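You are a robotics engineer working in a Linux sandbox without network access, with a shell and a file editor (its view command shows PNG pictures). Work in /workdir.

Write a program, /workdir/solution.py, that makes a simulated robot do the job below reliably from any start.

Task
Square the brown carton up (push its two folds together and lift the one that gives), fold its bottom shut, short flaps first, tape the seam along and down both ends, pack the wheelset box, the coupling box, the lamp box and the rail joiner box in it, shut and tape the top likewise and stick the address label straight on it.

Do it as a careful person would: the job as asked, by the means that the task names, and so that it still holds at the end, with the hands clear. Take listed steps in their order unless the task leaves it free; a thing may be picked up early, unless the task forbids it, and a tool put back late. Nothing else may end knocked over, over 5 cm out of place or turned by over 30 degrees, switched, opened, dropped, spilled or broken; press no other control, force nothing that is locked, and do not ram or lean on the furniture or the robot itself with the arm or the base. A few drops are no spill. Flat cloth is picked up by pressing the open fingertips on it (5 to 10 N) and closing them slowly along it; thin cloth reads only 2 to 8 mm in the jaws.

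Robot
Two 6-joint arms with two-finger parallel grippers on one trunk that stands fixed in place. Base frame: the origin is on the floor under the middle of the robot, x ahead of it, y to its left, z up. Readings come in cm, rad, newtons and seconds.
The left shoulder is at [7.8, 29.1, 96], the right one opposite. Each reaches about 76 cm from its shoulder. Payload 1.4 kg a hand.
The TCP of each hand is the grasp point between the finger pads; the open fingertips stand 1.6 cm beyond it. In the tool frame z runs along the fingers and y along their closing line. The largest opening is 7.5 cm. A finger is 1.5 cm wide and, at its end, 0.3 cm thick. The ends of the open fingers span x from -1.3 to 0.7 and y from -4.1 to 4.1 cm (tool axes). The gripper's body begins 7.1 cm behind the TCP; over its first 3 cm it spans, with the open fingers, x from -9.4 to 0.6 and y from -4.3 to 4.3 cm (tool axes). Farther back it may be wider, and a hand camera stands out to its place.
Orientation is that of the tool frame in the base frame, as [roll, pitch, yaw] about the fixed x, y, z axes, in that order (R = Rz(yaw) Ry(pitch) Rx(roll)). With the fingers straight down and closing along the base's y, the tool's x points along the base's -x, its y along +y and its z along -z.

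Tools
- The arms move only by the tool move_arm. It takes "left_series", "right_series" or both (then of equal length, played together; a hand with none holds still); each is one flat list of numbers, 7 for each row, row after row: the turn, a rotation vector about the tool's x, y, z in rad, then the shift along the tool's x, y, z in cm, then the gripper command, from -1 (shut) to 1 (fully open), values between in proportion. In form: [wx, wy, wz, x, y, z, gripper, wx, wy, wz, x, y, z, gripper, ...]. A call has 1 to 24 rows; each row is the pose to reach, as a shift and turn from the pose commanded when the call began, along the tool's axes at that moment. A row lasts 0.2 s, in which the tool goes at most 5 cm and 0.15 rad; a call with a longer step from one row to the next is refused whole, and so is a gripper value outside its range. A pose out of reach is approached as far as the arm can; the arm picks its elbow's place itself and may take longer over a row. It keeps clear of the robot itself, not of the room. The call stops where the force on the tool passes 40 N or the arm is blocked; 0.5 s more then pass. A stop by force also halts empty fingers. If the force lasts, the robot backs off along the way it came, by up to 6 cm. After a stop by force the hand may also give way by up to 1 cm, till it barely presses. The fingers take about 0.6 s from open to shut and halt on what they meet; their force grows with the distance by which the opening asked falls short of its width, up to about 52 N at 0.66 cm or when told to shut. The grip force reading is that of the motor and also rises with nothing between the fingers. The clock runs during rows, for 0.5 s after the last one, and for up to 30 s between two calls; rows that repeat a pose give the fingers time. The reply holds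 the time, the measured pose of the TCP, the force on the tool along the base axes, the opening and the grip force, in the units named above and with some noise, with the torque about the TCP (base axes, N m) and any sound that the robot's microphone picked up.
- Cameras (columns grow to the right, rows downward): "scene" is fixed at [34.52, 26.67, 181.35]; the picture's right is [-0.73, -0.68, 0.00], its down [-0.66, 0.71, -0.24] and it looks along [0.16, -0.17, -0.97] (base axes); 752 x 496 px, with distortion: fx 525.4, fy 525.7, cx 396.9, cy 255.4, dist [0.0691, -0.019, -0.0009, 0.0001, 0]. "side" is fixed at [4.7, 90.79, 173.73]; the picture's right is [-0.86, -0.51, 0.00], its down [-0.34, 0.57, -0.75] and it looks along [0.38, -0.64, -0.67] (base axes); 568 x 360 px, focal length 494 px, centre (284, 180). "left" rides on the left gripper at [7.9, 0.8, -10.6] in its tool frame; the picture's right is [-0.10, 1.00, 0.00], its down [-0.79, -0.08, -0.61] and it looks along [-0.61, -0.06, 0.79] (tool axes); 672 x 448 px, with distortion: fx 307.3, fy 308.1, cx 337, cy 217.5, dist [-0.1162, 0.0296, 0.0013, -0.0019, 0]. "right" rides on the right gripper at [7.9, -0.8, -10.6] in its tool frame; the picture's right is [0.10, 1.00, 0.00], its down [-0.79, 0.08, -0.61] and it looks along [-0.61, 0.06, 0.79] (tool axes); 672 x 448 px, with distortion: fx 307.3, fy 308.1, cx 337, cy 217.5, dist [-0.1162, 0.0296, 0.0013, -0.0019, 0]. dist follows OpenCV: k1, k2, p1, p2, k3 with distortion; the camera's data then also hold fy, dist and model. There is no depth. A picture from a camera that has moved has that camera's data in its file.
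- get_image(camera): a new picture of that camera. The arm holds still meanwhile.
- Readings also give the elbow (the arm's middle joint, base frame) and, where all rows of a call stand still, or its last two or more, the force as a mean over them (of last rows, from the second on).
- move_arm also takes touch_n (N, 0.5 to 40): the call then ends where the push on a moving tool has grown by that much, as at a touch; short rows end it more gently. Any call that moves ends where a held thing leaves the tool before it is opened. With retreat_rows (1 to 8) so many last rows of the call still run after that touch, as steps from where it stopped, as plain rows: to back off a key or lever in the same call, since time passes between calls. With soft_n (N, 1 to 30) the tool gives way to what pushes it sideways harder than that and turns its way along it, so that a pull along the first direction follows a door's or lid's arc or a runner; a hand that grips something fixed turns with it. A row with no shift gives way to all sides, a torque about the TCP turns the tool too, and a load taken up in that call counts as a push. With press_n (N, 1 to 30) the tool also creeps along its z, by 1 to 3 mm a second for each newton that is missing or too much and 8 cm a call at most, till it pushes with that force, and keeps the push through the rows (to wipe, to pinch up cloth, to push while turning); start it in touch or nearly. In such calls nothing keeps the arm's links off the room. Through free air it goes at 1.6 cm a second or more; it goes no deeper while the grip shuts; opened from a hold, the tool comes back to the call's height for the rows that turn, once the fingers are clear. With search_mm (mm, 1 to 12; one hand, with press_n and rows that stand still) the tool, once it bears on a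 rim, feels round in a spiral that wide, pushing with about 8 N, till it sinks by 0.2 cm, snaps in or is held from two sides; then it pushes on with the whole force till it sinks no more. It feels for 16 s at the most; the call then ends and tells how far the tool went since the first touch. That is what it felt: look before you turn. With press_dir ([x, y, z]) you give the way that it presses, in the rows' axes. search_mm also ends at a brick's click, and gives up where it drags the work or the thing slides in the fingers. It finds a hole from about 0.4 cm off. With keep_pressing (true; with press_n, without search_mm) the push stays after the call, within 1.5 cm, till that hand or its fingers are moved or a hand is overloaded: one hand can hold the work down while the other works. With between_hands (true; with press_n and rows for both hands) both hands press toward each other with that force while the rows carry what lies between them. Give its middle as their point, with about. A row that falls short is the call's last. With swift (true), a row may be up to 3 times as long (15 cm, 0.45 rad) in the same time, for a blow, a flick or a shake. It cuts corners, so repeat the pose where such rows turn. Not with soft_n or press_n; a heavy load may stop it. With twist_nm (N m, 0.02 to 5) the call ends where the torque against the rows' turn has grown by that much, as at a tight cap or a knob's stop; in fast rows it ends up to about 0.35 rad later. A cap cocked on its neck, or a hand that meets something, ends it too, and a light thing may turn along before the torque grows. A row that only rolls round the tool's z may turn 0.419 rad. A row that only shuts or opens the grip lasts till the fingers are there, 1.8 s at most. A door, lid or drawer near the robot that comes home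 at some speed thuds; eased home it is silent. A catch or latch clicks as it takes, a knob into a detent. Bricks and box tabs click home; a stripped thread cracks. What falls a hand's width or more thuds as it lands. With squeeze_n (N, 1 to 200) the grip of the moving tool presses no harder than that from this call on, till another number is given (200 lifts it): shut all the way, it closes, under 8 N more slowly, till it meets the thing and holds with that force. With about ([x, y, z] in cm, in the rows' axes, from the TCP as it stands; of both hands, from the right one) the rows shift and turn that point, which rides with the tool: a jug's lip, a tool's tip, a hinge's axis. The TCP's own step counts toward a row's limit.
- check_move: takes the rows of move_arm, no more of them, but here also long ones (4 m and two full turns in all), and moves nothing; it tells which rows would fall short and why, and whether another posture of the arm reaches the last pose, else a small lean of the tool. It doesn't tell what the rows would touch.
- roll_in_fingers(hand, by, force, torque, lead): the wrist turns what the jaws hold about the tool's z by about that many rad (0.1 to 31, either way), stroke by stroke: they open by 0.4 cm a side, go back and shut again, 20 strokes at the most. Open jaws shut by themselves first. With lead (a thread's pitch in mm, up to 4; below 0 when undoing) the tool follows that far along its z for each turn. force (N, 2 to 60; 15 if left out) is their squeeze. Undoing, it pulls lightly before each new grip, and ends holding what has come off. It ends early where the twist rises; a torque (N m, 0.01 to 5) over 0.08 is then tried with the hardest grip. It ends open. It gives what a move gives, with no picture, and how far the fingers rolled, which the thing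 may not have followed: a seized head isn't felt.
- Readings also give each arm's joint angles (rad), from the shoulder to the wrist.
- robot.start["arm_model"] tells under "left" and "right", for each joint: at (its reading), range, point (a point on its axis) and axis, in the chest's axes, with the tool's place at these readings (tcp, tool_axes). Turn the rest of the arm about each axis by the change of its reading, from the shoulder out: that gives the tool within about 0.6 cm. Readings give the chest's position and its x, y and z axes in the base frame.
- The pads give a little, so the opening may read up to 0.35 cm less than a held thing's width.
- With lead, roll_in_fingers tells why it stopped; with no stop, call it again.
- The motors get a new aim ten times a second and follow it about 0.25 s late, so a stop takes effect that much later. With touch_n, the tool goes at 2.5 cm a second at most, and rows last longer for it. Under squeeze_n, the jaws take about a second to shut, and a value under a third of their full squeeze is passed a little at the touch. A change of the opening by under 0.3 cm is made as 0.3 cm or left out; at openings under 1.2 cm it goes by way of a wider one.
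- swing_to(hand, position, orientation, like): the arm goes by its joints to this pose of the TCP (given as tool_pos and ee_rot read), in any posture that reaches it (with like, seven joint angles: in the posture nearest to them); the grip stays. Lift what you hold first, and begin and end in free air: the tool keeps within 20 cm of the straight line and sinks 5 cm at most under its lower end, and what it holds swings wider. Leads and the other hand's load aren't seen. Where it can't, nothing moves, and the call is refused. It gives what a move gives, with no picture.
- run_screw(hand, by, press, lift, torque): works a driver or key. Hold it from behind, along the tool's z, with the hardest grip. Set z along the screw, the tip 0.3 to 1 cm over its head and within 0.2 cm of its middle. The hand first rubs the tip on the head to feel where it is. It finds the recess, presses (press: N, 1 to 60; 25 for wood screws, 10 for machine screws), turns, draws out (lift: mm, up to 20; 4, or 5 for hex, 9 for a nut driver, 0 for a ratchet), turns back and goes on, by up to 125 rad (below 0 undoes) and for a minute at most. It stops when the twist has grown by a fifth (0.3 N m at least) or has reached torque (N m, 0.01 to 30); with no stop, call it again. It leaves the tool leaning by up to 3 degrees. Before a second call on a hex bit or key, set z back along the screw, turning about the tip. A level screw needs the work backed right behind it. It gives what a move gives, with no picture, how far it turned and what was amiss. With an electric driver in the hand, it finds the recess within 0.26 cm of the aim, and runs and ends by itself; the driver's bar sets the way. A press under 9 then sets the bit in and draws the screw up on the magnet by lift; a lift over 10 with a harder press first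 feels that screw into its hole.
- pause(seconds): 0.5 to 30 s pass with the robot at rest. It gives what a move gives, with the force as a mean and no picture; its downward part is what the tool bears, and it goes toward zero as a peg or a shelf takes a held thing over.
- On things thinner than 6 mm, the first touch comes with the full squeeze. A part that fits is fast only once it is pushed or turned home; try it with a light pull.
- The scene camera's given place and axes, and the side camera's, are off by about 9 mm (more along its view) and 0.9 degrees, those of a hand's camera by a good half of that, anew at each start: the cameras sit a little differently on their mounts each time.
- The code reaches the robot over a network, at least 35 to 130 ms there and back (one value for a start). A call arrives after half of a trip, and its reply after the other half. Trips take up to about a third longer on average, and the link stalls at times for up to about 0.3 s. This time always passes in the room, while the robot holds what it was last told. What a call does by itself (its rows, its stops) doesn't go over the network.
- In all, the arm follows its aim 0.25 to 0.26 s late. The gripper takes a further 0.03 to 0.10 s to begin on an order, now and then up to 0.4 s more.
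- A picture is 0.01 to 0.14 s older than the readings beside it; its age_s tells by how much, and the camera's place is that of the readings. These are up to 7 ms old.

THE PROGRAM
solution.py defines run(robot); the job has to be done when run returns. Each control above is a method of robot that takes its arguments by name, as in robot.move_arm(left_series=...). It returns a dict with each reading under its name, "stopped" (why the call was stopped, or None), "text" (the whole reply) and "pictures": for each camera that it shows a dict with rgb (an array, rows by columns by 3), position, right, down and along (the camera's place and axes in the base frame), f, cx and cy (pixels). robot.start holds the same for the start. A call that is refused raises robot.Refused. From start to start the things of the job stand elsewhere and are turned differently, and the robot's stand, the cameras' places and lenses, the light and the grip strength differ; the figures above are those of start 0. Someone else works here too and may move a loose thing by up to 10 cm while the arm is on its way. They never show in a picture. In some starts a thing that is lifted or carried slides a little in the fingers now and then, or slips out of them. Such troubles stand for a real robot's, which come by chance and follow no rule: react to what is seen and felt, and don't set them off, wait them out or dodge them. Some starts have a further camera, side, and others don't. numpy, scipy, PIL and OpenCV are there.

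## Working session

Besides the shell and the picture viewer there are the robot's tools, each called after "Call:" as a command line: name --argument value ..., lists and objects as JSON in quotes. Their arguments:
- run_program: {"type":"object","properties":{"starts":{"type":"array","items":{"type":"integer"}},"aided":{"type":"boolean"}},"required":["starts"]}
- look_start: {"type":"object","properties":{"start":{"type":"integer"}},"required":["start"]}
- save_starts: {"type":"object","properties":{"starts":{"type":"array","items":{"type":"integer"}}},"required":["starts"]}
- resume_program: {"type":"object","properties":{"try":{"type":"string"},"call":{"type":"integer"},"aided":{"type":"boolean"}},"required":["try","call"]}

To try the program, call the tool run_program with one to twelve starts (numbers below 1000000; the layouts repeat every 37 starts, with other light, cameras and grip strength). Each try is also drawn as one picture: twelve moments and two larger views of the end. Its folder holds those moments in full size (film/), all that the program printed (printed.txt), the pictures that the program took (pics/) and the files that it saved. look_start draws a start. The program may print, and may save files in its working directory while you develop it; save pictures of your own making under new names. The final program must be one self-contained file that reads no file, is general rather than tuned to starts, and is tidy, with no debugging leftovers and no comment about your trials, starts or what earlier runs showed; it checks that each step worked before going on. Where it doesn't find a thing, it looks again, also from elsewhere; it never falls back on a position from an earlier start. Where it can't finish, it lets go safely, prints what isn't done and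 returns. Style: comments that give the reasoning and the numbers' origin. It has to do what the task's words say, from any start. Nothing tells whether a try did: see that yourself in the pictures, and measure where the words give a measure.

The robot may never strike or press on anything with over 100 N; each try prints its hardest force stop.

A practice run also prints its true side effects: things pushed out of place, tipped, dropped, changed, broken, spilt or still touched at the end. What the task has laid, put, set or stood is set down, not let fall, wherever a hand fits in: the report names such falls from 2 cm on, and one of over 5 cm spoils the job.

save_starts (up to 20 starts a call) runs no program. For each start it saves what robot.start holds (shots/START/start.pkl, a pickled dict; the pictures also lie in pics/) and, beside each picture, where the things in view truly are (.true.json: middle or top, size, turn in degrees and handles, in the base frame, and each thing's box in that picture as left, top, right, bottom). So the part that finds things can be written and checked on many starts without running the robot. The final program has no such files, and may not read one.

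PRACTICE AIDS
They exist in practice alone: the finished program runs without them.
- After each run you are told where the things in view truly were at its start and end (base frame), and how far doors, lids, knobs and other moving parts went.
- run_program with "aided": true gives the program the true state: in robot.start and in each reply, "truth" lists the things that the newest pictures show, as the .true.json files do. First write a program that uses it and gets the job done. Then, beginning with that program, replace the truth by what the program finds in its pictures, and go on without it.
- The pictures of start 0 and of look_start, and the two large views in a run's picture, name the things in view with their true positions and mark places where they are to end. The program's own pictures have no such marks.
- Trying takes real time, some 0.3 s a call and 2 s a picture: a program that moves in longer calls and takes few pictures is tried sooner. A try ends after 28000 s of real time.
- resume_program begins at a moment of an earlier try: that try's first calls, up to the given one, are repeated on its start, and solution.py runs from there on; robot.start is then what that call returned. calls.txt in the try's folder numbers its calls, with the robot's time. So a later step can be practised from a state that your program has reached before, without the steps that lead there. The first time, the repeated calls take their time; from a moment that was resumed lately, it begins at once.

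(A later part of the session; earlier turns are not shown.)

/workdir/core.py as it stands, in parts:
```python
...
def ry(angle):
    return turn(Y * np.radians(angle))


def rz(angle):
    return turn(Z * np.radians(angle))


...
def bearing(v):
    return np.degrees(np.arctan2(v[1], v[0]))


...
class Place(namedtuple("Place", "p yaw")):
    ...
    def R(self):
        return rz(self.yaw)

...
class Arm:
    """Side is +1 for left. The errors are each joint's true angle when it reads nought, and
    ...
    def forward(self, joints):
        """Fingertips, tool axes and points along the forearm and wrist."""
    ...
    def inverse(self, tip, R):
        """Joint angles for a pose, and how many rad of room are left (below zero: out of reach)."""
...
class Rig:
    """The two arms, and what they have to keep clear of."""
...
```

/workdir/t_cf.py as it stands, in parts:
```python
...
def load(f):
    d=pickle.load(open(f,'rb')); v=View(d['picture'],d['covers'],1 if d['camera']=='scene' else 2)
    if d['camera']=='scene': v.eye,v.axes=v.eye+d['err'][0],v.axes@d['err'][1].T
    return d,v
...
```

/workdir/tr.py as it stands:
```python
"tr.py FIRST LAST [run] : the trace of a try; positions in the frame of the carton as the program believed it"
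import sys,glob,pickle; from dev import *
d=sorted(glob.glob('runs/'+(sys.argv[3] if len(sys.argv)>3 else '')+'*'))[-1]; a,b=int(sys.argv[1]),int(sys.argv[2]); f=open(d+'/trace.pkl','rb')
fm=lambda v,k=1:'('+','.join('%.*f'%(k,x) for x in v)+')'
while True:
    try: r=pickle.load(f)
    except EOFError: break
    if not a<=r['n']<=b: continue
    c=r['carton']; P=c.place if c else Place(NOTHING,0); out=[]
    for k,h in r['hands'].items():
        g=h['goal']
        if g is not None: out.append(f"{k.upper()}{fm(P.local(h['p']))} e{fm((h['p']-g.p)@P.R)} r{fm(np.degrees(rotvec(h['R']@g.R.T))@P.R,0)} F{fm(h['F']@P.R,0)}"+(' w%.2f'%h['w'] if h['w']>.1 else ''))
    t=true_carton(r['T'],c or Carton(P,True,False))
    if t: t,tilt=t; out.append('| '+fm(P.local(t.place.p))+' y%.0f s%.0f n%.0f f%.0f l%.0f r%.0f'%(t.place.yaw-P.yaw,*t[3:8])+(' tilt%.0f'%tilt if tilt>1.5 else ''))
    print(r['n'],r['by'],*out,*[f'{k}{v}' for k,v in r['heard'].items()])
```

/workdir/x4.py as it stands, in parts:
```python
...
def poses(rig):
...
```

```bash
cd /workdir && python3 - <<'E'
import x4,util
from core import *
np.set_printoptions(precision=0,suppress=True)
r=Rig(type('R',(),dict(start=util.load(0)))()); r.obstacles=x4.OBST
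P=x4.poses(r)
for k in(0,1,2,7):
    for h,g in P[k].items():
        z=g.R[:,2]; az=bearing(z); t=np.degrees(np.arccos(-z[2])); M=(rz(az)@ry(-t)).T@g.R@np.diag([-1,1,-1]); print(k,h.name,g.p,'%.0f %.0f %.0f'%(az,t,bearing(M[:,0])))
E
grep -n "would meet" runs/077_start20/printed.txt | head; python3 tr.py 60 90 077_start20 | cut -c1-220 | head -40
```

```text
0 left [42. 18. 95.] 5 18 0
0 right [ 36. -15.  96.] 30 14 -0
1 left [44. 24. 96.] -17 13 100
1 right [43. -9. 97.] 42 28 -100
2 left [47. 22. 93.] 12 14 -100
2 right [ 43. -14.  95.] 13 38 100
7 left [51. 25. 95.] 18 14 -140
7 right [45. -4. 94.] -23 30 140
20:   !! 119 ["right hand out of reach, approached as far as the arm can: row 1 (row 1: the arm would meet the robot's body; "]
23:   !! 129 ["right hand out of reach, approached as far as the arm can: row 1 (row 1: the arm would meet the robot's body; "]
30:   !! 153 ["left hand out of reach, approached as far as the arm can: row 2 (row 2: the arm would meet the robot's body; s"]
60 raise_wall:1393 R(44.7,-22.3,82.1) e(-0.2,0.1,0.1) r(0,-0,0) F(-0,-1,0) | (46.5,12.7,80.7) y-6 s-88 n0 f0 l0 rnan
61 raise_wall:1393 R(44.9,-22.4,82.1) e(-0.1,0.1,0.2) r(0,-0,0) F(-1,0,1) | (46.5,12.7,80.7) y-5 s-88 n0 f0 l0 rnan
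62 raise_wall:1394 R(45.1,-19.0,82.0) e(-0.2,-0.1,0.1) r(-0,0,0) F(-1,-0,-0) | (46.5,12.7,80.7) y-6 s-88 n0 f0 l0 rnan
63 raise_wall:1396 L(47.8,15.5,81.0) e(-0.0,-0.2,0.1) r(-0,0,-0) F(-1,2,10) R(45.0,-17.9,85.0) e(-0.0,1.1,0.5) r(3,-0,1) F(2,1,-1) | (46.5,12.7,80.7) y-6 s-88 n0 f0 l0 rnan
64 let_go:1385 L(48.3,15.8,84.0) e(0.0,0.0,-0.0) r(-0,0,0) F(-0,1,-1) R(44.7,-22.7,83.9) e(-0.1,-0.1,-0.1) r(0,0,0) F(2,0,-1) | (46.5,12.7,80.7) y-6 s-88 n0 f0 l0 rnan
65 travel:509 L(28.9,54.9,100.0) e(-0.1,-0.1,0.0) r(0,-0,0) F(-0,1,1) | (46.5,12.9,80.6) y-5 s-88 nnan f0 lnan r0
66 travel:509 R(28.8,-55.1,99.9) e(-0.2,-0.1,-0.1) r(-0,0,-0) F(1,-1,1) | (46.5,12.6,79.7) y-5 s-88 n0 fnan l0 rnan
68 travel:509 L(49.5,30.6,82.4) e(-0.1,-0.1,0.2) r(0,-0,-0) F(-0,1,0) | (46.5,12.7,80.7) y-6 s-88 n0 f0 l0 rnan
69 travel:509 R(46.0,-7.8,82.2) e(-0.1,-0.2,-0.0) r(-0,0,0) F(-2,-0,1) | (46.5,12.7,80.6) y-6 s-88 n0 fnan l0 r0
71 raise_wall:1391 L(49.3,31.0,80.0) e(-0.3,0.3,-0.2) r(1,1,0) F(1,1,4) R(45.3,-8.1,80.0) e(-0.8,-0.4,-0.2) r(-1,1,0) F(-2,-4,11) | (46.5,12.7,80.6) y-6 s-88 n0 fnan l0 r0
72 raise_wall:1392 L(49.3,31.1,79.9) e(-0.0,0.1,-0.1) r(0,0,0) F(1,-0,8) | (46.5,12.7,80.6) y-6 s-88 n0 fnan l0 r0
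73 raise_wall:1393 R(45.2,-8.1,80.5) e(-0.1,-0.1,-0.0) r(-0,0,0) F(2,1,-1) | (46.5,12.7,80.6) y-6 s-88 n0 fnan l0 r0
74 raise_wall:1393 R(45.3,-8.1,80.6) e(-0.1,-0.1,0.0) r(-0,0,0) F(-1,0,0) | (46.5,12.7,80.6) y-6 s-88 n0 fnan l0 r0
75 raise_wall:1394 R(45.6,-4.6,80.5) e(-0.2,-0.2,-0.1) r(-1,-0,0) F(-2,-2,2) | (46.6,13.3,80.6) y-5 s-88 nnan fnan l0 r0
76 raise_wall:1396 L(49.2,30.8,79.9) e(-0.0,-0.3,-0.0) r(-0,-0,0) F(2,3,8) R(45.5,-4.4,82.9) e(-0.1,0.2,-0.0) r(0,-0,1) F(-0,-3,-1) | (46.5,13.4,81.8) y-5 s-88 nnan fnan l0 r0
77 raise_wall:1398 L(49.1,30.8,79.9) e(-0.1,-0.3,0.0) r(-1,0,-0) F(1,14,10) R(45.8,-3.4,83.7) e(0.2,1.2,0.8) r(3,-1,2) F(0,-19,0) | (46.7,13.9,82.2) y-5 s-88 nnan fnan l0 r0
78 raise_wall:1400 L(49.3,31.0,79.9) e(0.0,-0.1,0.0) r(-0,-0,-0) F(1,9,11) R(45.6,-3.6,83.6) e(0.0,1.0,0.6) r(2,-1,2) F(-0,-10,1) | (46.6,13.9,82.2) y-5 s-88 nnan fnan l0 r0
79 raise_wall:1403 R(44.8,-2.9,87.0) e(-1.1,-0.9,-1.2) r(-3,2,0) F(-1,-14,1) | (46.2,14.2,83.8) y-7 s-88 nnan fnan l0 r0
80 raise_wall:1408 R(45.6,-4.3,80.7) e(-0.0,0.3,0.3) r(0,-0,0) F(-1,-1,0) | (46.6,13.7,80.8) y-6 s-88 nnan fnan l0 r0
81 let_go:1385 L(49.5,30.8,83.9) e(-0.0,0.1,-0.1) r(-0,0,-0) F(-0,0,-1) R(45.8,-7.6,83.9) e(-0.3,-0.0,-0.1) r(0,0,-0) F(-1,-0,-0) | (46.4,13.4,80.6) y-6 s-88 n0 fnan l0 r0
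82 travel:509 L(28.8,54.9,99.7) e(-0.2,-0.1,-0.3) r(0,-0,-0) F(0,0,-1) | (46.4,13.5,80.6) y-6 s-88 nnan f0 lnan r0
83 travel:509 R(28.9,-55.2,100.1) e(-0.1,-0.2,0.1) r(-0,-0,-0) F(1,0,1) | (46.3,13.3,79.7) y-6 s-88 n0 fnan l0 rnan
85 travel:509 L(49.4,31.2,82.2) e(-0.2,-0.2,0.0) r(0,0,0) F(-0,0,1) | (46.4,13.4,80.7) y-6 s-88 n0 f0 l0 rnan
86 travel:509 R(45.8,-6.9,82.4) e(-0.1,-0.0,0.2) r(-0,-0,-0) F(-2,-0,0) | (46.4,13.4,80.6) y-6 s-88 n0 fnan l0 r0
88 raise_wall:1391 L(49.3,31.7,80.0) e(-0.3,0.3,-0.2) r(1,1,-0) F(-2,-1,5) R(45.2,-7.3,80.0) e(-0.8,-0.4,-0.2) r(-1,2,0) F(-3,-2,7) | (46.4,13.4,80.6) y-6 s-88 n0 fnan l0 r0
89 raise_wall:1392 L(49.2,31.8,79.9) e(-0.1,0.1,-0.1) r(0,0,0) F(1,1,8) | (46.4,13.4,80.6) y-6 s-88 n0 fnan l0 r0
90 raise_wall:1393 R(45.0,-7.4,80.7) e(-0.2,-0.1,0.0) r(0,0,0) F(0,0,-1) | (46.4,13.4,80.6) y-6 s-88 n0 fnan l0 r0
```

```bash
cd /workdir && sed -n 1,40p runs/077_start20/printed.txt | cut -c1-200; python3 tr.py 112 130 077_start20 | cut -c1-200; python3 - <<'E'
import pickle
from dev import *
f=open('runs/077_start20/trace.pkl','rb')
while True:
    try: r=pickle.load(f)
    except EOFError: break
    if r['n'] in(118,119,129,153):
        for k,s in(('l',1),('r',-1)):
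            h=r['hands'][k]; a=Arm(s); q=a.inverse(h['tip'],h['R'])[0]; print(r['n'],k,h['tip'],np.degrees(q).round(),a.forward(q)[2][4:].tolist().__repr__()[:0],a.forward(q)[2][[0,4,5,6,7]].round().tolist())
E
```

```text
[0] call 0 t0 find the things
    board [ 57.4 -28.6] -4 err [ 0.6 -0.4]
    label [ 67.6 -29.1] -4 err [-0.1 -0.3]
    wheelset box [ 46.6 -23.2] -4 err [ 0.6 -0.3]
    coupling box [ 45.9 -32.3] -2 err [0.5 0. ]
    lamp box [ 56.6 -23.8] -6 err [ 0.3 -0.4]
    rail joiner box [ 55.9 -32.9] -6 err [ 0.4 -0.1]
    flat carton [46.1 12. ] -1 err [ 0.9 -1. ]
    gun [42.2 31.5] 4 err [ 0.4 -2.3]
[1] call 13 t27 lay the tape gun ready
    gun [42.2 31.4] 4 err [ 0.4 -2.4]
[2] call 24 t48 square the carton up
    flat carton [48.6 18. ] -7 err [ 1. -2.]
    flat carton [47.1 15.9] -5 err [ 1.1 -1. ]
    flat carton [46.9  3.8] -5 err [ -0.3 -16.2]
    flat carton [48.2 18.8] -5 err [ 1.  -1.2]
    flat carton [48.2 19.5] -5 err [ 1.1 -1.1]
    114 true [47.2 21.7 87.6] -6 s0 n0 f0 l0 rnan tilt 0 | err [ 1.  -1.6] -0 s-0
[3] call 115 t249 stand the carton bottom up
   !! 119 ["right hand out of reach, approached as far as the arm can: row 1 (row 1: the arm would meet the robot's body; "]
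Once more, since the right hand fell short of its pose.
    124 true [47.2 21.7 87.6] -6 s0 n0 f0 l0 rnan tilt 0 | err [ 1.  -1.6] -0 s-0 n-15 f+15 l+10 r+nan
   !! 129 ["right hand out of reach, approached as far as the arm can: row 1 (row 1: the arm would meet the robot's body; "]
Once more, since the right hand fell short of its pose.
    134 true [47.2 21.7 87.6] -6 s0 n0 f0 l0 rnan tilt 0 | err [ 1.  -1.6] 0 s-0 n-15 f+10 l+10 r+nan
Once more, since the fingers missed the flap.
    148 true [46.2 12.5 87.6] 9 s2 nnan fnan l-0 rnan tilt 0 | err [ 1.  -1.2] 0 s+0 n+nan f+nan l+5 r+nan
Once more, since there is no free way for the left and right hand.
    149 true [46.2 12.5 87.6] 9 s2 nnan fnan l-0 rnan tilt 0 | err [ 1.  -1.2] 0 s+0 n+nan f+nan l+5 r+nan
   !! 153 ["left hand out of reach, approached as far as the arm can: row 2 (row 2: the arm would meet the robot's body; s"]
FAILED at call 153 Snag('the left hand fell short of its pose') ['attempt:1030']
true [46.2 12.5 87.6] 9 s2 n0 f-1 l-0 r-1 0.0907833126873029
end call 160 t 409.5 real 396 s
112 travel:509 L(-21.9,31.9,12.5) e(-0.1,0.0,0.1) r(-0,-0,-0) F(2,1,2) | (-0.5,0.3,0.0) y-1 s0 n0 f0 lnan r0
113 travel:509 R(-11.4,-77.5,12.5) e(0.0,0.2,0.1) r(0,-0,0) F(1,-1,0) | (-0.5,0.4,-0.0) y-1 s0 n0 f0 l0 rnan
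116 travel:509 L(-14.3,10.7,-1.6) e(-0.3,0.1,0.2) r(0,-0,0) F(2,0,1) w4.51 | (-1.2,1.5,-0.0) y0 s0 n0 f0 l0 r0
117 travel:509 R(-14.3,-10.8,-2.0) e(-0.3,-0.1,-0.2) r(0,0,0) F(0,-3,0) w4.48 | (-1.2,1.5,0.0) y0 s0 n0 f0 l0 r0
119 together:1542 L(-13.6,10.8,-2.3) e(-4.4,0.1,2.2) r(-0,6,0) F(0,-0,1) w4.51 R(-14.0,-10.8,-2.3) e(-4.7,-0.1,2.2) r(-0,21,0) F(1,0,1) w4.48 | (-1.2,1.5,0.0) y0 s0 n0 f0 l0 r0
120 clear_hands:1053 L(-16.5,10.6,2.1) e(0.2,-0.2,-0.1) r(-0,-0,0) F(0,-0,0) w4.51 | (-1.2,1.5,0.0) y0 s0 n0 f0 l0 r0
121 clear_hands:1053 R(-17.0,-10.7,2.1) e(0.1,0.1,-0.2) r(-0,-0,0) F(1,-1,-2) w4.48 | (-1.2,1.5,0.0) y0 s0 n0 f0 l0 r0
122 travel:509 L(-22.8,32.1,12.0) e(0.4,-0.4,-0.4) r(-0,-0,-0) F(-1,-2,-1) w4.51 | (-1.2,1.5,0.0) y0 s0 n0 f0 l0 r0
123 travel:509 R(-10.5,-77.1,12.6) e(-0.2,-0.3,0.2) r(0,-0,0) F(-0,-0,-1) w4.48 | (-1.2,1.5,-0.0) y0 s0 n0 f0 l0 rnan
125 travel:509 L(-13.6,10.5,-1.7) e(0.5,-0.2,0.1) r(-0,-0,0) F(-0,1,0) w4.51 | (-1.1,1.4,-0.0) y0 s0 n0 f0 l0 r0
127 travel:509 R(-14.1,-10.6,-1.7) e(-0.0,0.1,0.1) r(-0,-1,0) F(-0,-3,-0) w4.48 | (-1.1,1.4,0.0) y0 s0 n0 f0 l0 r0
129 together:1542 L(-13.1,10.4,-2.4) e(-3.9,-0.2,2.1) r(0,6,-0) F(-2,0,0) w4.51 R(-13.8,-10.5,-2.1) e(-4.6,0.1,2.4) r(0,20,0) F(0,-0,-0) w4.48 | (-1.1,1.4,0.0) y0 s0 n0 f0 l0 r0
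130 clear_hands:1053 L(-16.2,10.5,1.9) e(-0.0,0.1,-0.3) r(-0,-0,0) F(0,-0,-1) w4.51 | (-1.1,1.4,0.0) y0 s0 n0 f0 l0 r0
119 l [36.  32.4 85.3] [-11. -17. 160. -12.  77. -12.]  [[5.0, 30.0, 125.0], [19.0, 33.0, 105.0], [25.0, 34.0, 100.0], [28.0, 34.0, 104.0], [25.0, 34.0, 107.0]]
119 r [33.1 11.  85.3] [-69.  41.  82.  40.  41. -69.]  [[14.0, -9.0, 121.0], [21.0, 10.0, 107.0], [22.0, 12.0, 100.0], [24.0, 17.0, 102.0], [23.0, 16.0, 105.0]]
129 l [36.3 32.  85.2] [-10. -16. 160. -12.  78. -11.]  [[5.0, 30.0, 125.0], [20.0, 32.0, 105.0], [25.0, 33.0, 100.0], [29.0, 34.0, 104.0], [26.0, 33.0, 107.0]]
129 r [33.2 11.2 85.5] [-70.  41.  82.  40.  40. -69.]  [[14.0, -9.0, 121.0], [21.0, 11.0, 107.0], [22.0, 13.0, 100.0], [24.0, 17.0, 102.0], [23.0, 16.0, 105.0]]
153 l [31.9 19.3 85.3] [ 40. -17. 158.  -0. 126.  36.]  [[5.0, 31.0, 125.0], [17.0, 21.0, 106.0], [21.0, 18.0, 100.0], [24.0, 15.0, 104.0], [22.0, 17.0, 106.0]]
153 r [36.4 -1.4 84.3] [-57.  16. 137. -23.  51. -29.]  [[14.0, -18.0, 124.0], [20.0, -8.0, 102.0], [23.0, -4.0, 97.0], [25.0, -1.0, 101.0], [23.0, -3.0, 103.0]]
```

```bash
cd /workdir && ls && wc -l src/*.py && cat solution.py solution_dev.py build.py && cat dev.py
```

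```text
__pycache__
aik.py
build.py
ck
core.py
crop.py
dev.py
dry0.txt
dry1.txt
e1.py
ed.py
fake.py
fitk.py
geo.py
gt.pkl
kin.py
last.sh
lib.py
model.pkl
mont.py
pics
plan.py
r1.py
reach1.py
reach2.py
reach3.py
reach4.py
reach5.py
runs
s1.py
s2.py
s3.py
s4.py
s5.py
s6.py
shots
solution.py
solution_dev.py
src
src_bak_ctx7
start0
states
steps.py
t1.py
t_ba.py
t_ba2.py
t_ba3.py
t_bar.py
t_bx.py
t_cal.py
t_cal2.py
t_cal3.py
t_cf.py
t_cf2.py
t_cf3.py
t_cf4.py
t_depth.py
t_gt.py
t_gt2.py
t_lay.py
t_ov.py
t_pk.py
t_pk2.py
t_pose.py
t_pose2.py
t_pose3.py
t_show.py
t_static.py
t_w.py
t_x.py
tab.py
tab2.py
tab3.py
tab4.py
tops.py
tr.py
util.py
v
vis.py
x1.py
x2.py
x3.py
x4.py
   143 src/a_base.py
   168 src/b_arm.py
   259 src/c_rig.py
   402 src/d_vision.py
   121 src/e_calib.py
  1026 src/f_job.py
  2119 total
import sys; sys.path.insert(0,"/workdir")
from x4 import run
import sys; sys.path.insert(0,'/workdir')
import dev
def run(robot): dev.go(robot)
import glob
open('/workdir/core.py','w').write(''.join(open(f).read() for f in sorted(glob.glob('/workdir/src/[a-z]_*.py'))))
"""Development harness: checkpoints, truth comparison, optional truth override."""
import os, pickle, time, traceback, numpy as np
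import core
from core import *
np.set_printoptions(precision=1,suppress=True,linewidth=200)
class Tap:
    "counts calls, keeps the newest truth"
    def __init__(s,robot): s.r=robot; s.start=robot.start; s.n=0; s.T={}; s.fresh={}; s.t=robot.start.get('t',0); s.last=robot.start; s.take(robot.start)
    def take(s,r):
        t=r.get('truth')
        if t is not None:
            things={x['name'].replace('brown carton ',''):x for x in (t.get('things',[]) if isinstance(t,dict) else t)}
            s.T.update(things); s.fresh=things
        if 'left_tool_pos' in r: s.last=r; s.t=r['t']
    def __getattr__(s,k):
        f=getattr(s.r,k)
        if k=='Refused': return f
        def call(**kw):
            r=f(**kw); s.n+=1; s.take(r)
            if k=='get_image': s.pic=r['pictures'][kw['camera']]
            else:
                odd=[l[:110] for l in r['text'].split('\n') if not l.startswith(('t:','left_','right_','chest','heard: rip','heard: snap','stops so far')) and 'joints allow' not in l and l.strip()]
                if odd: print('   !!',s.n,odd)
            return r
        return call
def true_carton(T,like):
    "Carton from the listed parts, in the attitude of `like`"
    ang=lambda n:T[n]['now'] if n in T else None
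    th=next((T[n]['now'] for n in('left wall','right wall') if n in T),None)
    if th is None: th=180-T['back wall']['now'] if 'back wall' in T else 90
    u,v,w=Y,Z,X; d=-u*cos(th)+v*sin(th); P=[];W=[]
    mids={'front':-d*MID_X,'back':d*MID_X,'left':u*MID_Y,'right':-u*MID_Y}
    for k,m in mids.items():
        n='brown carton' if k=='front' else k+' wall'
        if n in T: P.append(m); W.append(T[n]['centre'])
        for e,sg in(('bottom',-1),('top',1)):
            n=f'{k} {e} flap'
            if n in T: P.append(m+w*sg*(4.6 if k in('front','back') else 4.25)); W.append(T[n]['pivot'])
    if len(P)<3: return None
    P,W=np.array(P),np.array(W,float); R=Rotation.align_vectors(W-W.mean(0),P-P.mean(0))[0].as_matrix(); c=W.mean(0)-R@P.mean(0)
    yaw=bearing(R@u)-90; Q=rz(yaw); own=Q@ry(-90) if like.lying else Q
    e='top' if like.foot_shut else 'bottom'; sg=1 if e=='top' else -1
    tilt=np.degrees(np.arccos(np.clip((R@w*sg)@own[:,2],-1,1))); bk=(R@v)@own[:,0]>0
    f=lambda k,old:T.get(f'{k} {e} flap',{'now':np.nan})['now']
    return Carton(Place(c,yaw),like.lying,like.foot_shut,(th-90)*(1 if bk else -1),f('front' if bk else 'back',like.near),f('back' if bk else 'front',like.far),f('left',like.left),f('right',like.right)),tilt
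def brief(c): return '%s %.0f s%.0f n%.0f f%.0f l%.0f r%.0f'%(c.place.p,c.place.yaw,*c[3:8])
TRUE={'board':'spares board','label':'address label','gun':'red tape gun','flat carton':'brown carton'}
class Dev(Job):
    override=False; verbose=True
    def look(s,camera='scene'):
        v=super().look(camera); r=s.robot
        pickle.dump(dict(n=r.n,camera=camera,picture=r.pic,truth=r.fresh,covers=v.covers,err=s.scene_error,carton=s.carton,places=dict(s.places),stage=getattr(s,'stage',''),by=traceback.extract_stack()[-2].name,
                         hands={h.name:(h.tip,h.R,h.width) for h in s.rig.hands}),open('look_%03d.pkl'%r.n,'wb'))
        return v
    def note(s,name,place):
        super().note(name,place); t=s.robot.fresh.get(TRUE.get(name,name))
        if t and s.verbose and traceback.extract_stack()[-2].name=='spot':
            p=t['handles'][0] if name=='gun' else t['centre']; print('   ',name,place.p[:2],round(place.yaw),'err',(place.p-p)[:2])
    def see_carton(s,*unknown):
        like=s.carton
        try: super().see_carton(*unknown); like=s.carton
        except Snag as e:
            if not s.override: raise
            print('   VISION',e)
        t=true_carton(s.robot.fresh,like)
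        if t:
            print('   ',s.robot.n,'true',brief(t[0]),'tilt %.0f'%t[1],'| err',(s.carton.place.p-t[0].place.p)[:2],'%.0f'%(s.carton.place.yaw-t[0].place.yaw),*['%s%+.0f'%(k[0],getattr(s.carton,k)-getattr(t[0],k)) for k in unknown])
            if s.override:
                if t[1]>12: raise Snag('wrong attitude')
                if s.carton.place.differs(t[0].grounded().place,.8,3): s.note_carton(s.carton._replace(place=t[0].place))
                s.note_carton(s.carton._replace(**{k:getattr(t[0],k) for k in unknown if np.isfinite(getattr(t[0],k))}))
LOG=[]
def _send(rig,goals,_orig=Rig.send,**kw):
    h0=Counter(rig.heard)
    try: return _orig(rig,goals,**kw)
    finally:
        tap=rig.robot
        if isinstance(tap,Tap):
            by=[f for f in traceback.extract_stack()[:-1] if f.name not in('move','go','shift','grip','follow','fold','stroke','squeeze','settle')]
            rec=dict(n=tap.n,by=f'{by[-1].name}:{by[-1].lineno}',heard=dict(rig.heard-h0),T=dict(tap.fresh),t=tap.t,carton=getattr(rig,'job',None) and rig.job.carton,
                hands={h.name[0]:dict(goal=goals[h][-1] if h in goals else None,p=h.p,R=h.R,tip=h.tip,cmd=h.command,w=h.width,F=vec(*tap.last[h.name+'_ft_force'])) for h in rig.hands})
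            with open('trace.pkl','ab') as f: pickle.dump(rec,f)
Rig.send=_send
def key(r): return np.r_[r['t']*.2,r['left_tool_pos'],r['right_tool_pos']]
def go(robot,cls=Dev,until=None,first=None):
    tap=Tap(robot); job=cls(tap); k0=0; t0=time.time()
    if robot.start['t']>0:
        f=min(os.listdir('/workdir/ck'),key=lambda f:length(vec(*map(float,f[:-4].split('_')))-key(robot.start))-1e-10*(os.path.getmtime('/workdir/ck/'+f)-1.79e9))
        k0,tap.n,d=pickle.load(open('/workdir/ck/'+f,'rb')); d['robot']=d['rig'].robot=tap; job.__dict__.update(d)
    job.rig.job=job
    for h in job.rig.hands:
        if not hasattr(h,'holds'): h.take(None,(),None)
    for k,(name,step) in enumerate(job.steps()):
        if k<k0: continue
        if k==until: break
        if k>k0:
            job.rig.pause(.5); job.rig.robot=job.rig.job=None; d={a:b for a,b in job.__dict__.items() if a!='robot'}
            pickle.dump((k,tap.n,d),open('/workdir/ck/'+'_'.join('%.2f'%x for x in key(tap.last))+'.pkl','wb')); job.rig.robot=tap; job.rig.job=job
        print(f'[{k}] call {tap.n} t{tap.t:.0f} {name}'); job.stage=name
        try: job.attempt(step) if hasattr(job,'attempt') else step()
        except Exception as e:
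            print('FAILED at call',tap.n,repr(e),[f'{f.name}:{f.lineno}' for f in traceback.extract_tb(e.__traceback__)[1:]])
            if hasattr(job,'give_up'): job.give_up()
            job.look(); job.look('left'); job.look('right')
            t=job.carton and true_carton(tap.T,job.carton)
            if t: print('true',brief(t[0]),t[1])
            break
    print('end call',tap.n,'t',tap.t,'real %.0f s'%(time.time()-t0))
```

```bash
cd /workdir && cat src/a_base.py src/b_arm.py
```

```text
"""Makes up the brown carton, packs the four boxes in it, tapes it and labels it.

Lengths are in cm, forces in N and angles in degrees unless they are joint angles (rad).
"""
import copy
import re
from collections import Counter, namedtuple
from functools import partial

import cv2
import numpy as np
from scipy.spatial.transform import Rotation

X, Y, Z = np.eye(3)
LEVEL = np.eye(3)

# ---------------------------------------------------------------------------------------
# The things of the job, as measured on the bench
# ---------------------------------------------------------------------------------------

BENCH = 80.0                  # height of the bench top

# The carton's own axes: x across it, y along the seam, z toward the open end.
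HALF_X, HALF_Y = 7.25, 10.5   # half the inside; the walls' creases lie on their inner faces
CARD = 0.35                   # thickness of the card
MID_X, MID_Y = HALF_X + CARD / 2, HALF_Y + CARD / 2   # the flaps hinge in the card's middle
END = HALF_Y + CARD           # from the middle to the outside of an end wall
LONG_HINGE = 4.6              # from the middle of the walls to the long flaps' creases
SHORT_HINGE = 4.25            # the short flaps' creases lie one card lower
FLAP = 7.25                   # from crease to free edge
SHUT = LONG_HINGE + CARD / 2  # from the middle to the outside of a shut end
OPEN = LONG_HINGE + FLAP      # from the middle to the edges of an open end
TAPE = 4.8                    # width of the tape

BOXES = {                     # in the order of packing: colour, then length, width, height
    "wheelset box": ("blue", (7.0, 4.0, 3.4)),
    "coupling box": ("red", (6.2, 4.2, 2.4)),
    "lamp box": ("green", (7.2, 3.6, 2.8)),
    "rail joiner box": ("yellow", (5.2, 3.6, 2.6)),
}
BOARD = (42.0, 19.0, 1.4)     # carries the boxes and the label feeder
LABEL = (11.4, 7.6)
LABEL_Z = 88.9                # it lies on top of its feeder...
OVERHANG = 2.4                # ...and one end stands out by this much


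class Snag(Exception):
    """A step did not go as it should."""


# ---------------------------------------------------------------------------------------
# Small geometry
# ---------------------------------------------------------------------------------------

def vec(*values):
    return np.array(values, float)


def turn(rotvec):
    return Rotation.from_rotvec(rotvec).as_matrix()


def rotvec(R):
    return Rotation.from_matrix(R).as_rotvec()


def rx(angle):
    return turn(X * np.radians(angle))


def ry(angle):
    return turn(Y * np.radians(angle))


def rz(angle):
    return turn(Z * np.radians(angle))


def sin(angle):
    return np.sin(np.radians(angle))


def cos(angle):
    return np.cos(np.radians(angle))


def length(v):
    return np.linalg.norm(v, axis=-1)


def bearing(v):
    return np.degrees(np.arctan2(v[1], v[0]))


def fold_angle(angle, period=360):
    """The same direction, within half a period of zero."""
    return (angle + period / 2) % period - period / 2


def blend(R0, R1, share):
    return R0 @ turn(rotvec(R0.T @ R1) * np.clip(share, 0, 1))


def aim(azimuth, tilt, roll=0):
    """Fingers tilted from straight down toward an azimuth. Unrolled, the camera is below."""
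    return rz(azimuth) @ ry(-tilt) @ rz(roll) @ np.diag([-1.0, 1.0, -1.0])


class Place(namedtuple("Place", "p yaw")):
    """Where a thing stands and how it is turned about the vertical."""

    @property
    def R(self):
        return rz(self.yaw)

    def at(self, x, y, z):
        return self.p + self.R @ vec(x, y, z)

    def local(self, point):
        return (point - self.p) @ self.R

    def differs(self, other, distance, angle):
        return length(self.p - other.p) > distance or abs(self.yaw - other.yaw) > angle


Block = namedtuple("Block", "p R half")   # a cuboid: middle, axes, half its size


def block(place, middle, size):
    return Block(place.at(*middle), place.R, vec(*size) / 2)


def in_blocks(points, blocks):
    """The points in the axes of each block, as (..., block, 3), and the blocks' half sizes."""
    middles, axes, halves = (np.array(part) for part in zip(*blocks))
    return np.einsum("...bi,bij->...bj", points[..., None, :] - middles, axes), halves


def distances(points, blocks):
    """From each point to each block; below zero inside."""
    local, halves = in_blocks(points, blocks)
    beyond = np.abs(local) - halves
    return length(np.maximum(beyond, 0)) + np.minimum(beyond.max(-1), 0)


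# ---------------------------------------------------------------------------------------
# The arm: joints, give, bulk and routes. A hand's pose is that of its fingertips.
# ---------------------------------------------------------------------------------------

TIP = 1.6   # from the TCP to the fingertips

# From robot.start["arm_model"]: a turret, three joints in its plane, a sideways joint, a roll.
TURRET = vec(6, 30, 96)
SHOULDER_OFFSET, UPPER_ARM, ELBOW_OFFSET, FOREARM, WRIST_LINK = 2.0, 26.4, 6.0, 24.5, 7.4
WRIST_TO_TIP = vec(4.4, 0, 16.63 + TIP)
LOWEST = vec(-2.583, -1.536, 0.035, -1.536, 0.035, -2.059)
HIGHEST = vec(3.019, 2.059, 3.054, 1.536, 3.107, 2.059)
HOME = vec(0, 0.473, 1.62, 1.052, 1.571, 0)
# N cm per rad, from how far each joint reads off its command under a known push.
STIFFNESS = vec(25000, 25000, 25000, 1150, 1150, 1100)
# About how many cm the hand moves for a rad of each joint.
LEVERS = vec(45, 45, 35, 24, 18, 10)
LINK_RADIUS = 4.2


class Arm:
    """Side is +1 for left. The errors are each joint's true angle when it reads nought, and
    then how far the TCP is from its reading at the home posture, which is next to nothing."""

    def __init__(self, side, errors=np.zeros(9)):
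        self.side, self.zero, self.turret = side, errors[:6], TURRET * (1, side, 1)
        tips, axes, _ = self.forward(np.array([HOME - self.zero, HOME]))
        read, true = tips - TIP * axes[..., 2]
        self.turret = self.turret + read - true + errors[6:]

    def forward(self, joints):
        """Fingertips, tool axes and points along the forearm and wrist."""
        q = np.moveaxis(joints + self.zero, -1, 0)[..., None]
        out = X * np.cos(q[0]) - Y * np.sin(q[0])
        sideways = X * np.sin(q[0]) + Y * np.cos(q[0])

        def link(from_upright):
            return out * np.sin(from_upright) + Z * np.cos(from_upright)

        forearm, last = q[1] + q[2], q[1] + q[2] + q[3]
        elbow = (self.turret + SHOULDER_OFFSET * out + UPPER_ARM * link(q[1])
                 + ELBOW_OFFSET * link(forearm - np.pi / 2))
        bend = elbow + FOREARM * link(forearm)
        wrist = bend + WRIST_LINK * link(last)
        z = link(last) * np.sin(q[4]) - sideways * np.cos(q[4])
        unrolled = link(last + np.pi / 2)
        x = unrolled * np.cos(q[5]) - np.cross(z, unrolled) * np.sin(q[5])
        R = np.stack([x, np.cross(z, x), z], -1)
        # The last two points stand for the motor that sticks out on the back of the wrist.
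        links = [elbow + (bend - elbow) * share for share in (0, 0.25, 0.5, 0.75, 1)]
        links += [wrist, wrist - 5.5 * unrolled, (bend + wrist) / 2 - 5 * unrolled]
        return wrist + R @ WRIST_TO_TIP, R, np.stack(links, -2)

    def inverse(self, tip, R):
        """Joint angles for a pose, and how many rad of room are left (below zero: out of reach)."""
        x, z = R[..., 0], R[..., 2]
        wrist = tip - R @ WRIST_TO_TIP - self.turret
        azimuth = np.arctan2(wrist[..., 1], wrist[..., 0])
        c, s = np.cos(azimuth), np.sin(azimuth)
        last = np.arctan2(z[..., 0] * c + z[..., 1] * s, z[..., 2])
        sideways = np.arccos(np.clip(z[..., 0] * s - z[..., 1] * c, -1, 1))
        out = np.hypot(wrist[..., 0], wrist[..., 1]) - SHOULDER_OFFSET - WRIST_LINK * np.sin(last)
        up = wrist[..., 2] - WRIST_LINK * np.cos(last)
        span, lower = np.hypot(out, up), np.hypot(ELBOW_OFFSET, FOREARM)
        bend = np.arccos(np.clip((span**2 - UPPER_ARM**2 - lower**2) / (2 * UPPER_ARM * lower), -1, 1))
        shoulder = np.arctan2(out, up) - np.arctan2(lower * np.sin(bend), UPPER_ARM + lower * np.cos(bend))
        elbow = bend + np.arctan2(ELBOW_OFFSET, FOREARM)
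        unrolled = np.stack([np.cos(last) * c, np.cos(last) * s, -np.sin(last)], -1)
        roll = np.arctan2((np.cross(x, unrolled) * z).sum(-1), (x * unrolled).sum(-1))
        pitch = fold_angle(last - shoulder - elbow, 2 * np.pi)
        joints = np.stack([-azimuth, shoulder, elbow, pitch, sideways, roll], -1) - self.zero
        room = np.minimum(joints - LOWEST, HIGHEST - joints).min(-1)
        # The arm is stretched at 51.6 cm; the last centimetre is of no use.
        return joints, np.minimum(room, (50.5 - span) * 0.08)

    def brace(self, joints, loads):
        """The angles to command so that the soft joints, bent by the loads, come to the
        given ones. A load is a point in the tool's axes and the force that acts on it."""
        tips, axes, _ = self.forward(np.vstack([joints, joints + 1e-4 * np.eye(6)]))
        work = sum((tips + axes @ point) @ force for point, force in loads)
        return joints - (work[1:] - work[0]) / 1e-4 / STIFFNESS

    def carry(self, view, joints, mount):
        """A view of the hand's camera, put where this arm and the error of its mount have it."""
        (read_tip, read_R, _), (tip, R, _) = Arm(self.side).forward(joints), self.forward(joints)
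        eye = tip + R @ ((view.eye - read_tip) @ read_R + mount[:3])
        return view.moved(np.append(eye - view.eye, rotvec(R @ turn(mount[3:]) @ read_R.T)))

    def bulk(self, joints, gap, cargo=()):
        """The arm as balls: their middles and radii. Cargo is rows of x, y, z, radius."""
        tip, R, links = self.forward(joints)
        balls = np.vstack([np.pad(hand_points(gap), ((0, 0), (0, 1))), np.reshape(cargo, (-1, 4))])
        middles = tip[..., None, :] + np.einsum("...ij,kj->...ki", R, balls[:, :3])
        return (np.concatenate([middles, links], -2),
                np.append(balls[:, 3], [LINK_RADIUS] * links.shape[-2]))


def hand_points(gap):
    """Points on the outside of a hand that is open by gap, in its axes."""
    points = []
    for back in (0, 1.5, 3, 5, 7, 8.6):
        # A finger is a plate: one edge straight, one slanted, thicker toward its root.
        thick, slanted = 0.3 + 0.22 * back, -1.3 - 0.94 * back
        for x, y in ((0.7, thick), ((0.7 + slanted) / 2, thick), (slanted, 0.3 * thick)):
            points += [(x, gap / 2 + y, -back), (x, -gap / 2 - y, -back)]
    points += [(x, y, z) for x in (0.6, -4.4, -9.4) for y in (-4.3, 0, 4.3) for z in (-8.7, -11.7)]
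    points += [(x, y, z) for x in (7, 10.5) for y in (-2.3, 2.3) for z in (-11.3, -15)]   # camera
    points += [(3, 0, -13), (5, 0, -13)]                                                  # its stalk
    points += [(-4.4 + 3.3 * cos(a), 3.3 * sin(a), z) for a in range(0, 360, 60)          # motor
               for z in (-15, -19, -22)]
    return np.array(points)


def find_route(start, goal, shape, blocks, other):
    """Joint postures from start to goal that keep shape(joints) clear of the blocks and of
    the other arm's balls, or None. Two trees of free moves grow till they meet."""
    def clearances(joints):
        middles, radii = shape(joints)
        to_blocks = (distances(middles, blocks) - radii[:, None]).min(1)
        to_arm = (length(middles[:, :, None] - other[0]) - radii[:, None] - other[1]).min((1, 2))
        return np.column_stack([to_blocks, to_arm - 1.5]), middles

    end_gaps, end_middles = clearances(np.array([start, goal]))

    def walk(a, b):
        """The free part of the move from a to b, and whether that is all of it."""
        count = int(np.abs((b - a) * LEVERS).sum() / 2) + 1
        joints = a + (b - a) * np.arange(1, count + 1)[:, None] / count
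        gaps, middles = clearances(joints)
        # 2.5 cm cover the arm's cut corners. Near an end that is closer to something, the
        # need starts from what that end has and grows with the distance from it.
        away = length(middles[:, None] - end_middles).max(-1)
        free = (gaps >= np.minimum(2.5, (end_gaps - 0.25 + 0.2 * away[..., None]).min(1))).all(1)
        return joints[:count if free.all() else free.argmin()], free.all()

    def grow(tree, target):
        branch = min(tree, key=lambda b: np.abs((b[-1] - target) * LEVERS).sum())
        joints, arrived = walk(branch[-1], target)
        if len(joints):
            branch = branch + [joints[-1]]
            tree.append(branch)
        return branch, arrived

    if walk(start, goal)[1]:
        return [start, goal]
    chance = np.random.default_rng(0)
    # Stay in front of the trunk, with the elbow up.
    low = np.maximum(LOWEST + 0.06, (-1.3, -0.8, 0, -2, 0, -3))
    high = np.minimum(HIGHEST - 0.06, (1.3, 1.5, 2.6, 2, 4, 3))
    trees = [[start]], [[goal]]
    for attempt in range(1200):
        mine, theirs = trees[attempt % 2], trees[1 - attempt % 2]
        stride = chance.normal(size=6) * chance.choice([3, 8]) / LEVERS
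        near, _ = grow(mine, np.clip(mine[chance.integers(len(mine))][-1] + stride, low, high))
        far, met = grow(theirs, near[-1])
        if met:
            break
    else:
        return None
    route = (near + far[-2::-1])[::-1 if attempt % 2 else 1]
    for _ in range(40):   # cut the detours
        i, j = sorted(chance.integers(len(route) - 1, size=2))
        a, b = (route[k] + (route[k + 1] - route[k]) * chance.random() for k in (i, j))
        if i < j and walk(a, b)[1]:
            route = route[:i + 1] + [a, b] + route[j + 1:]
    return route
```

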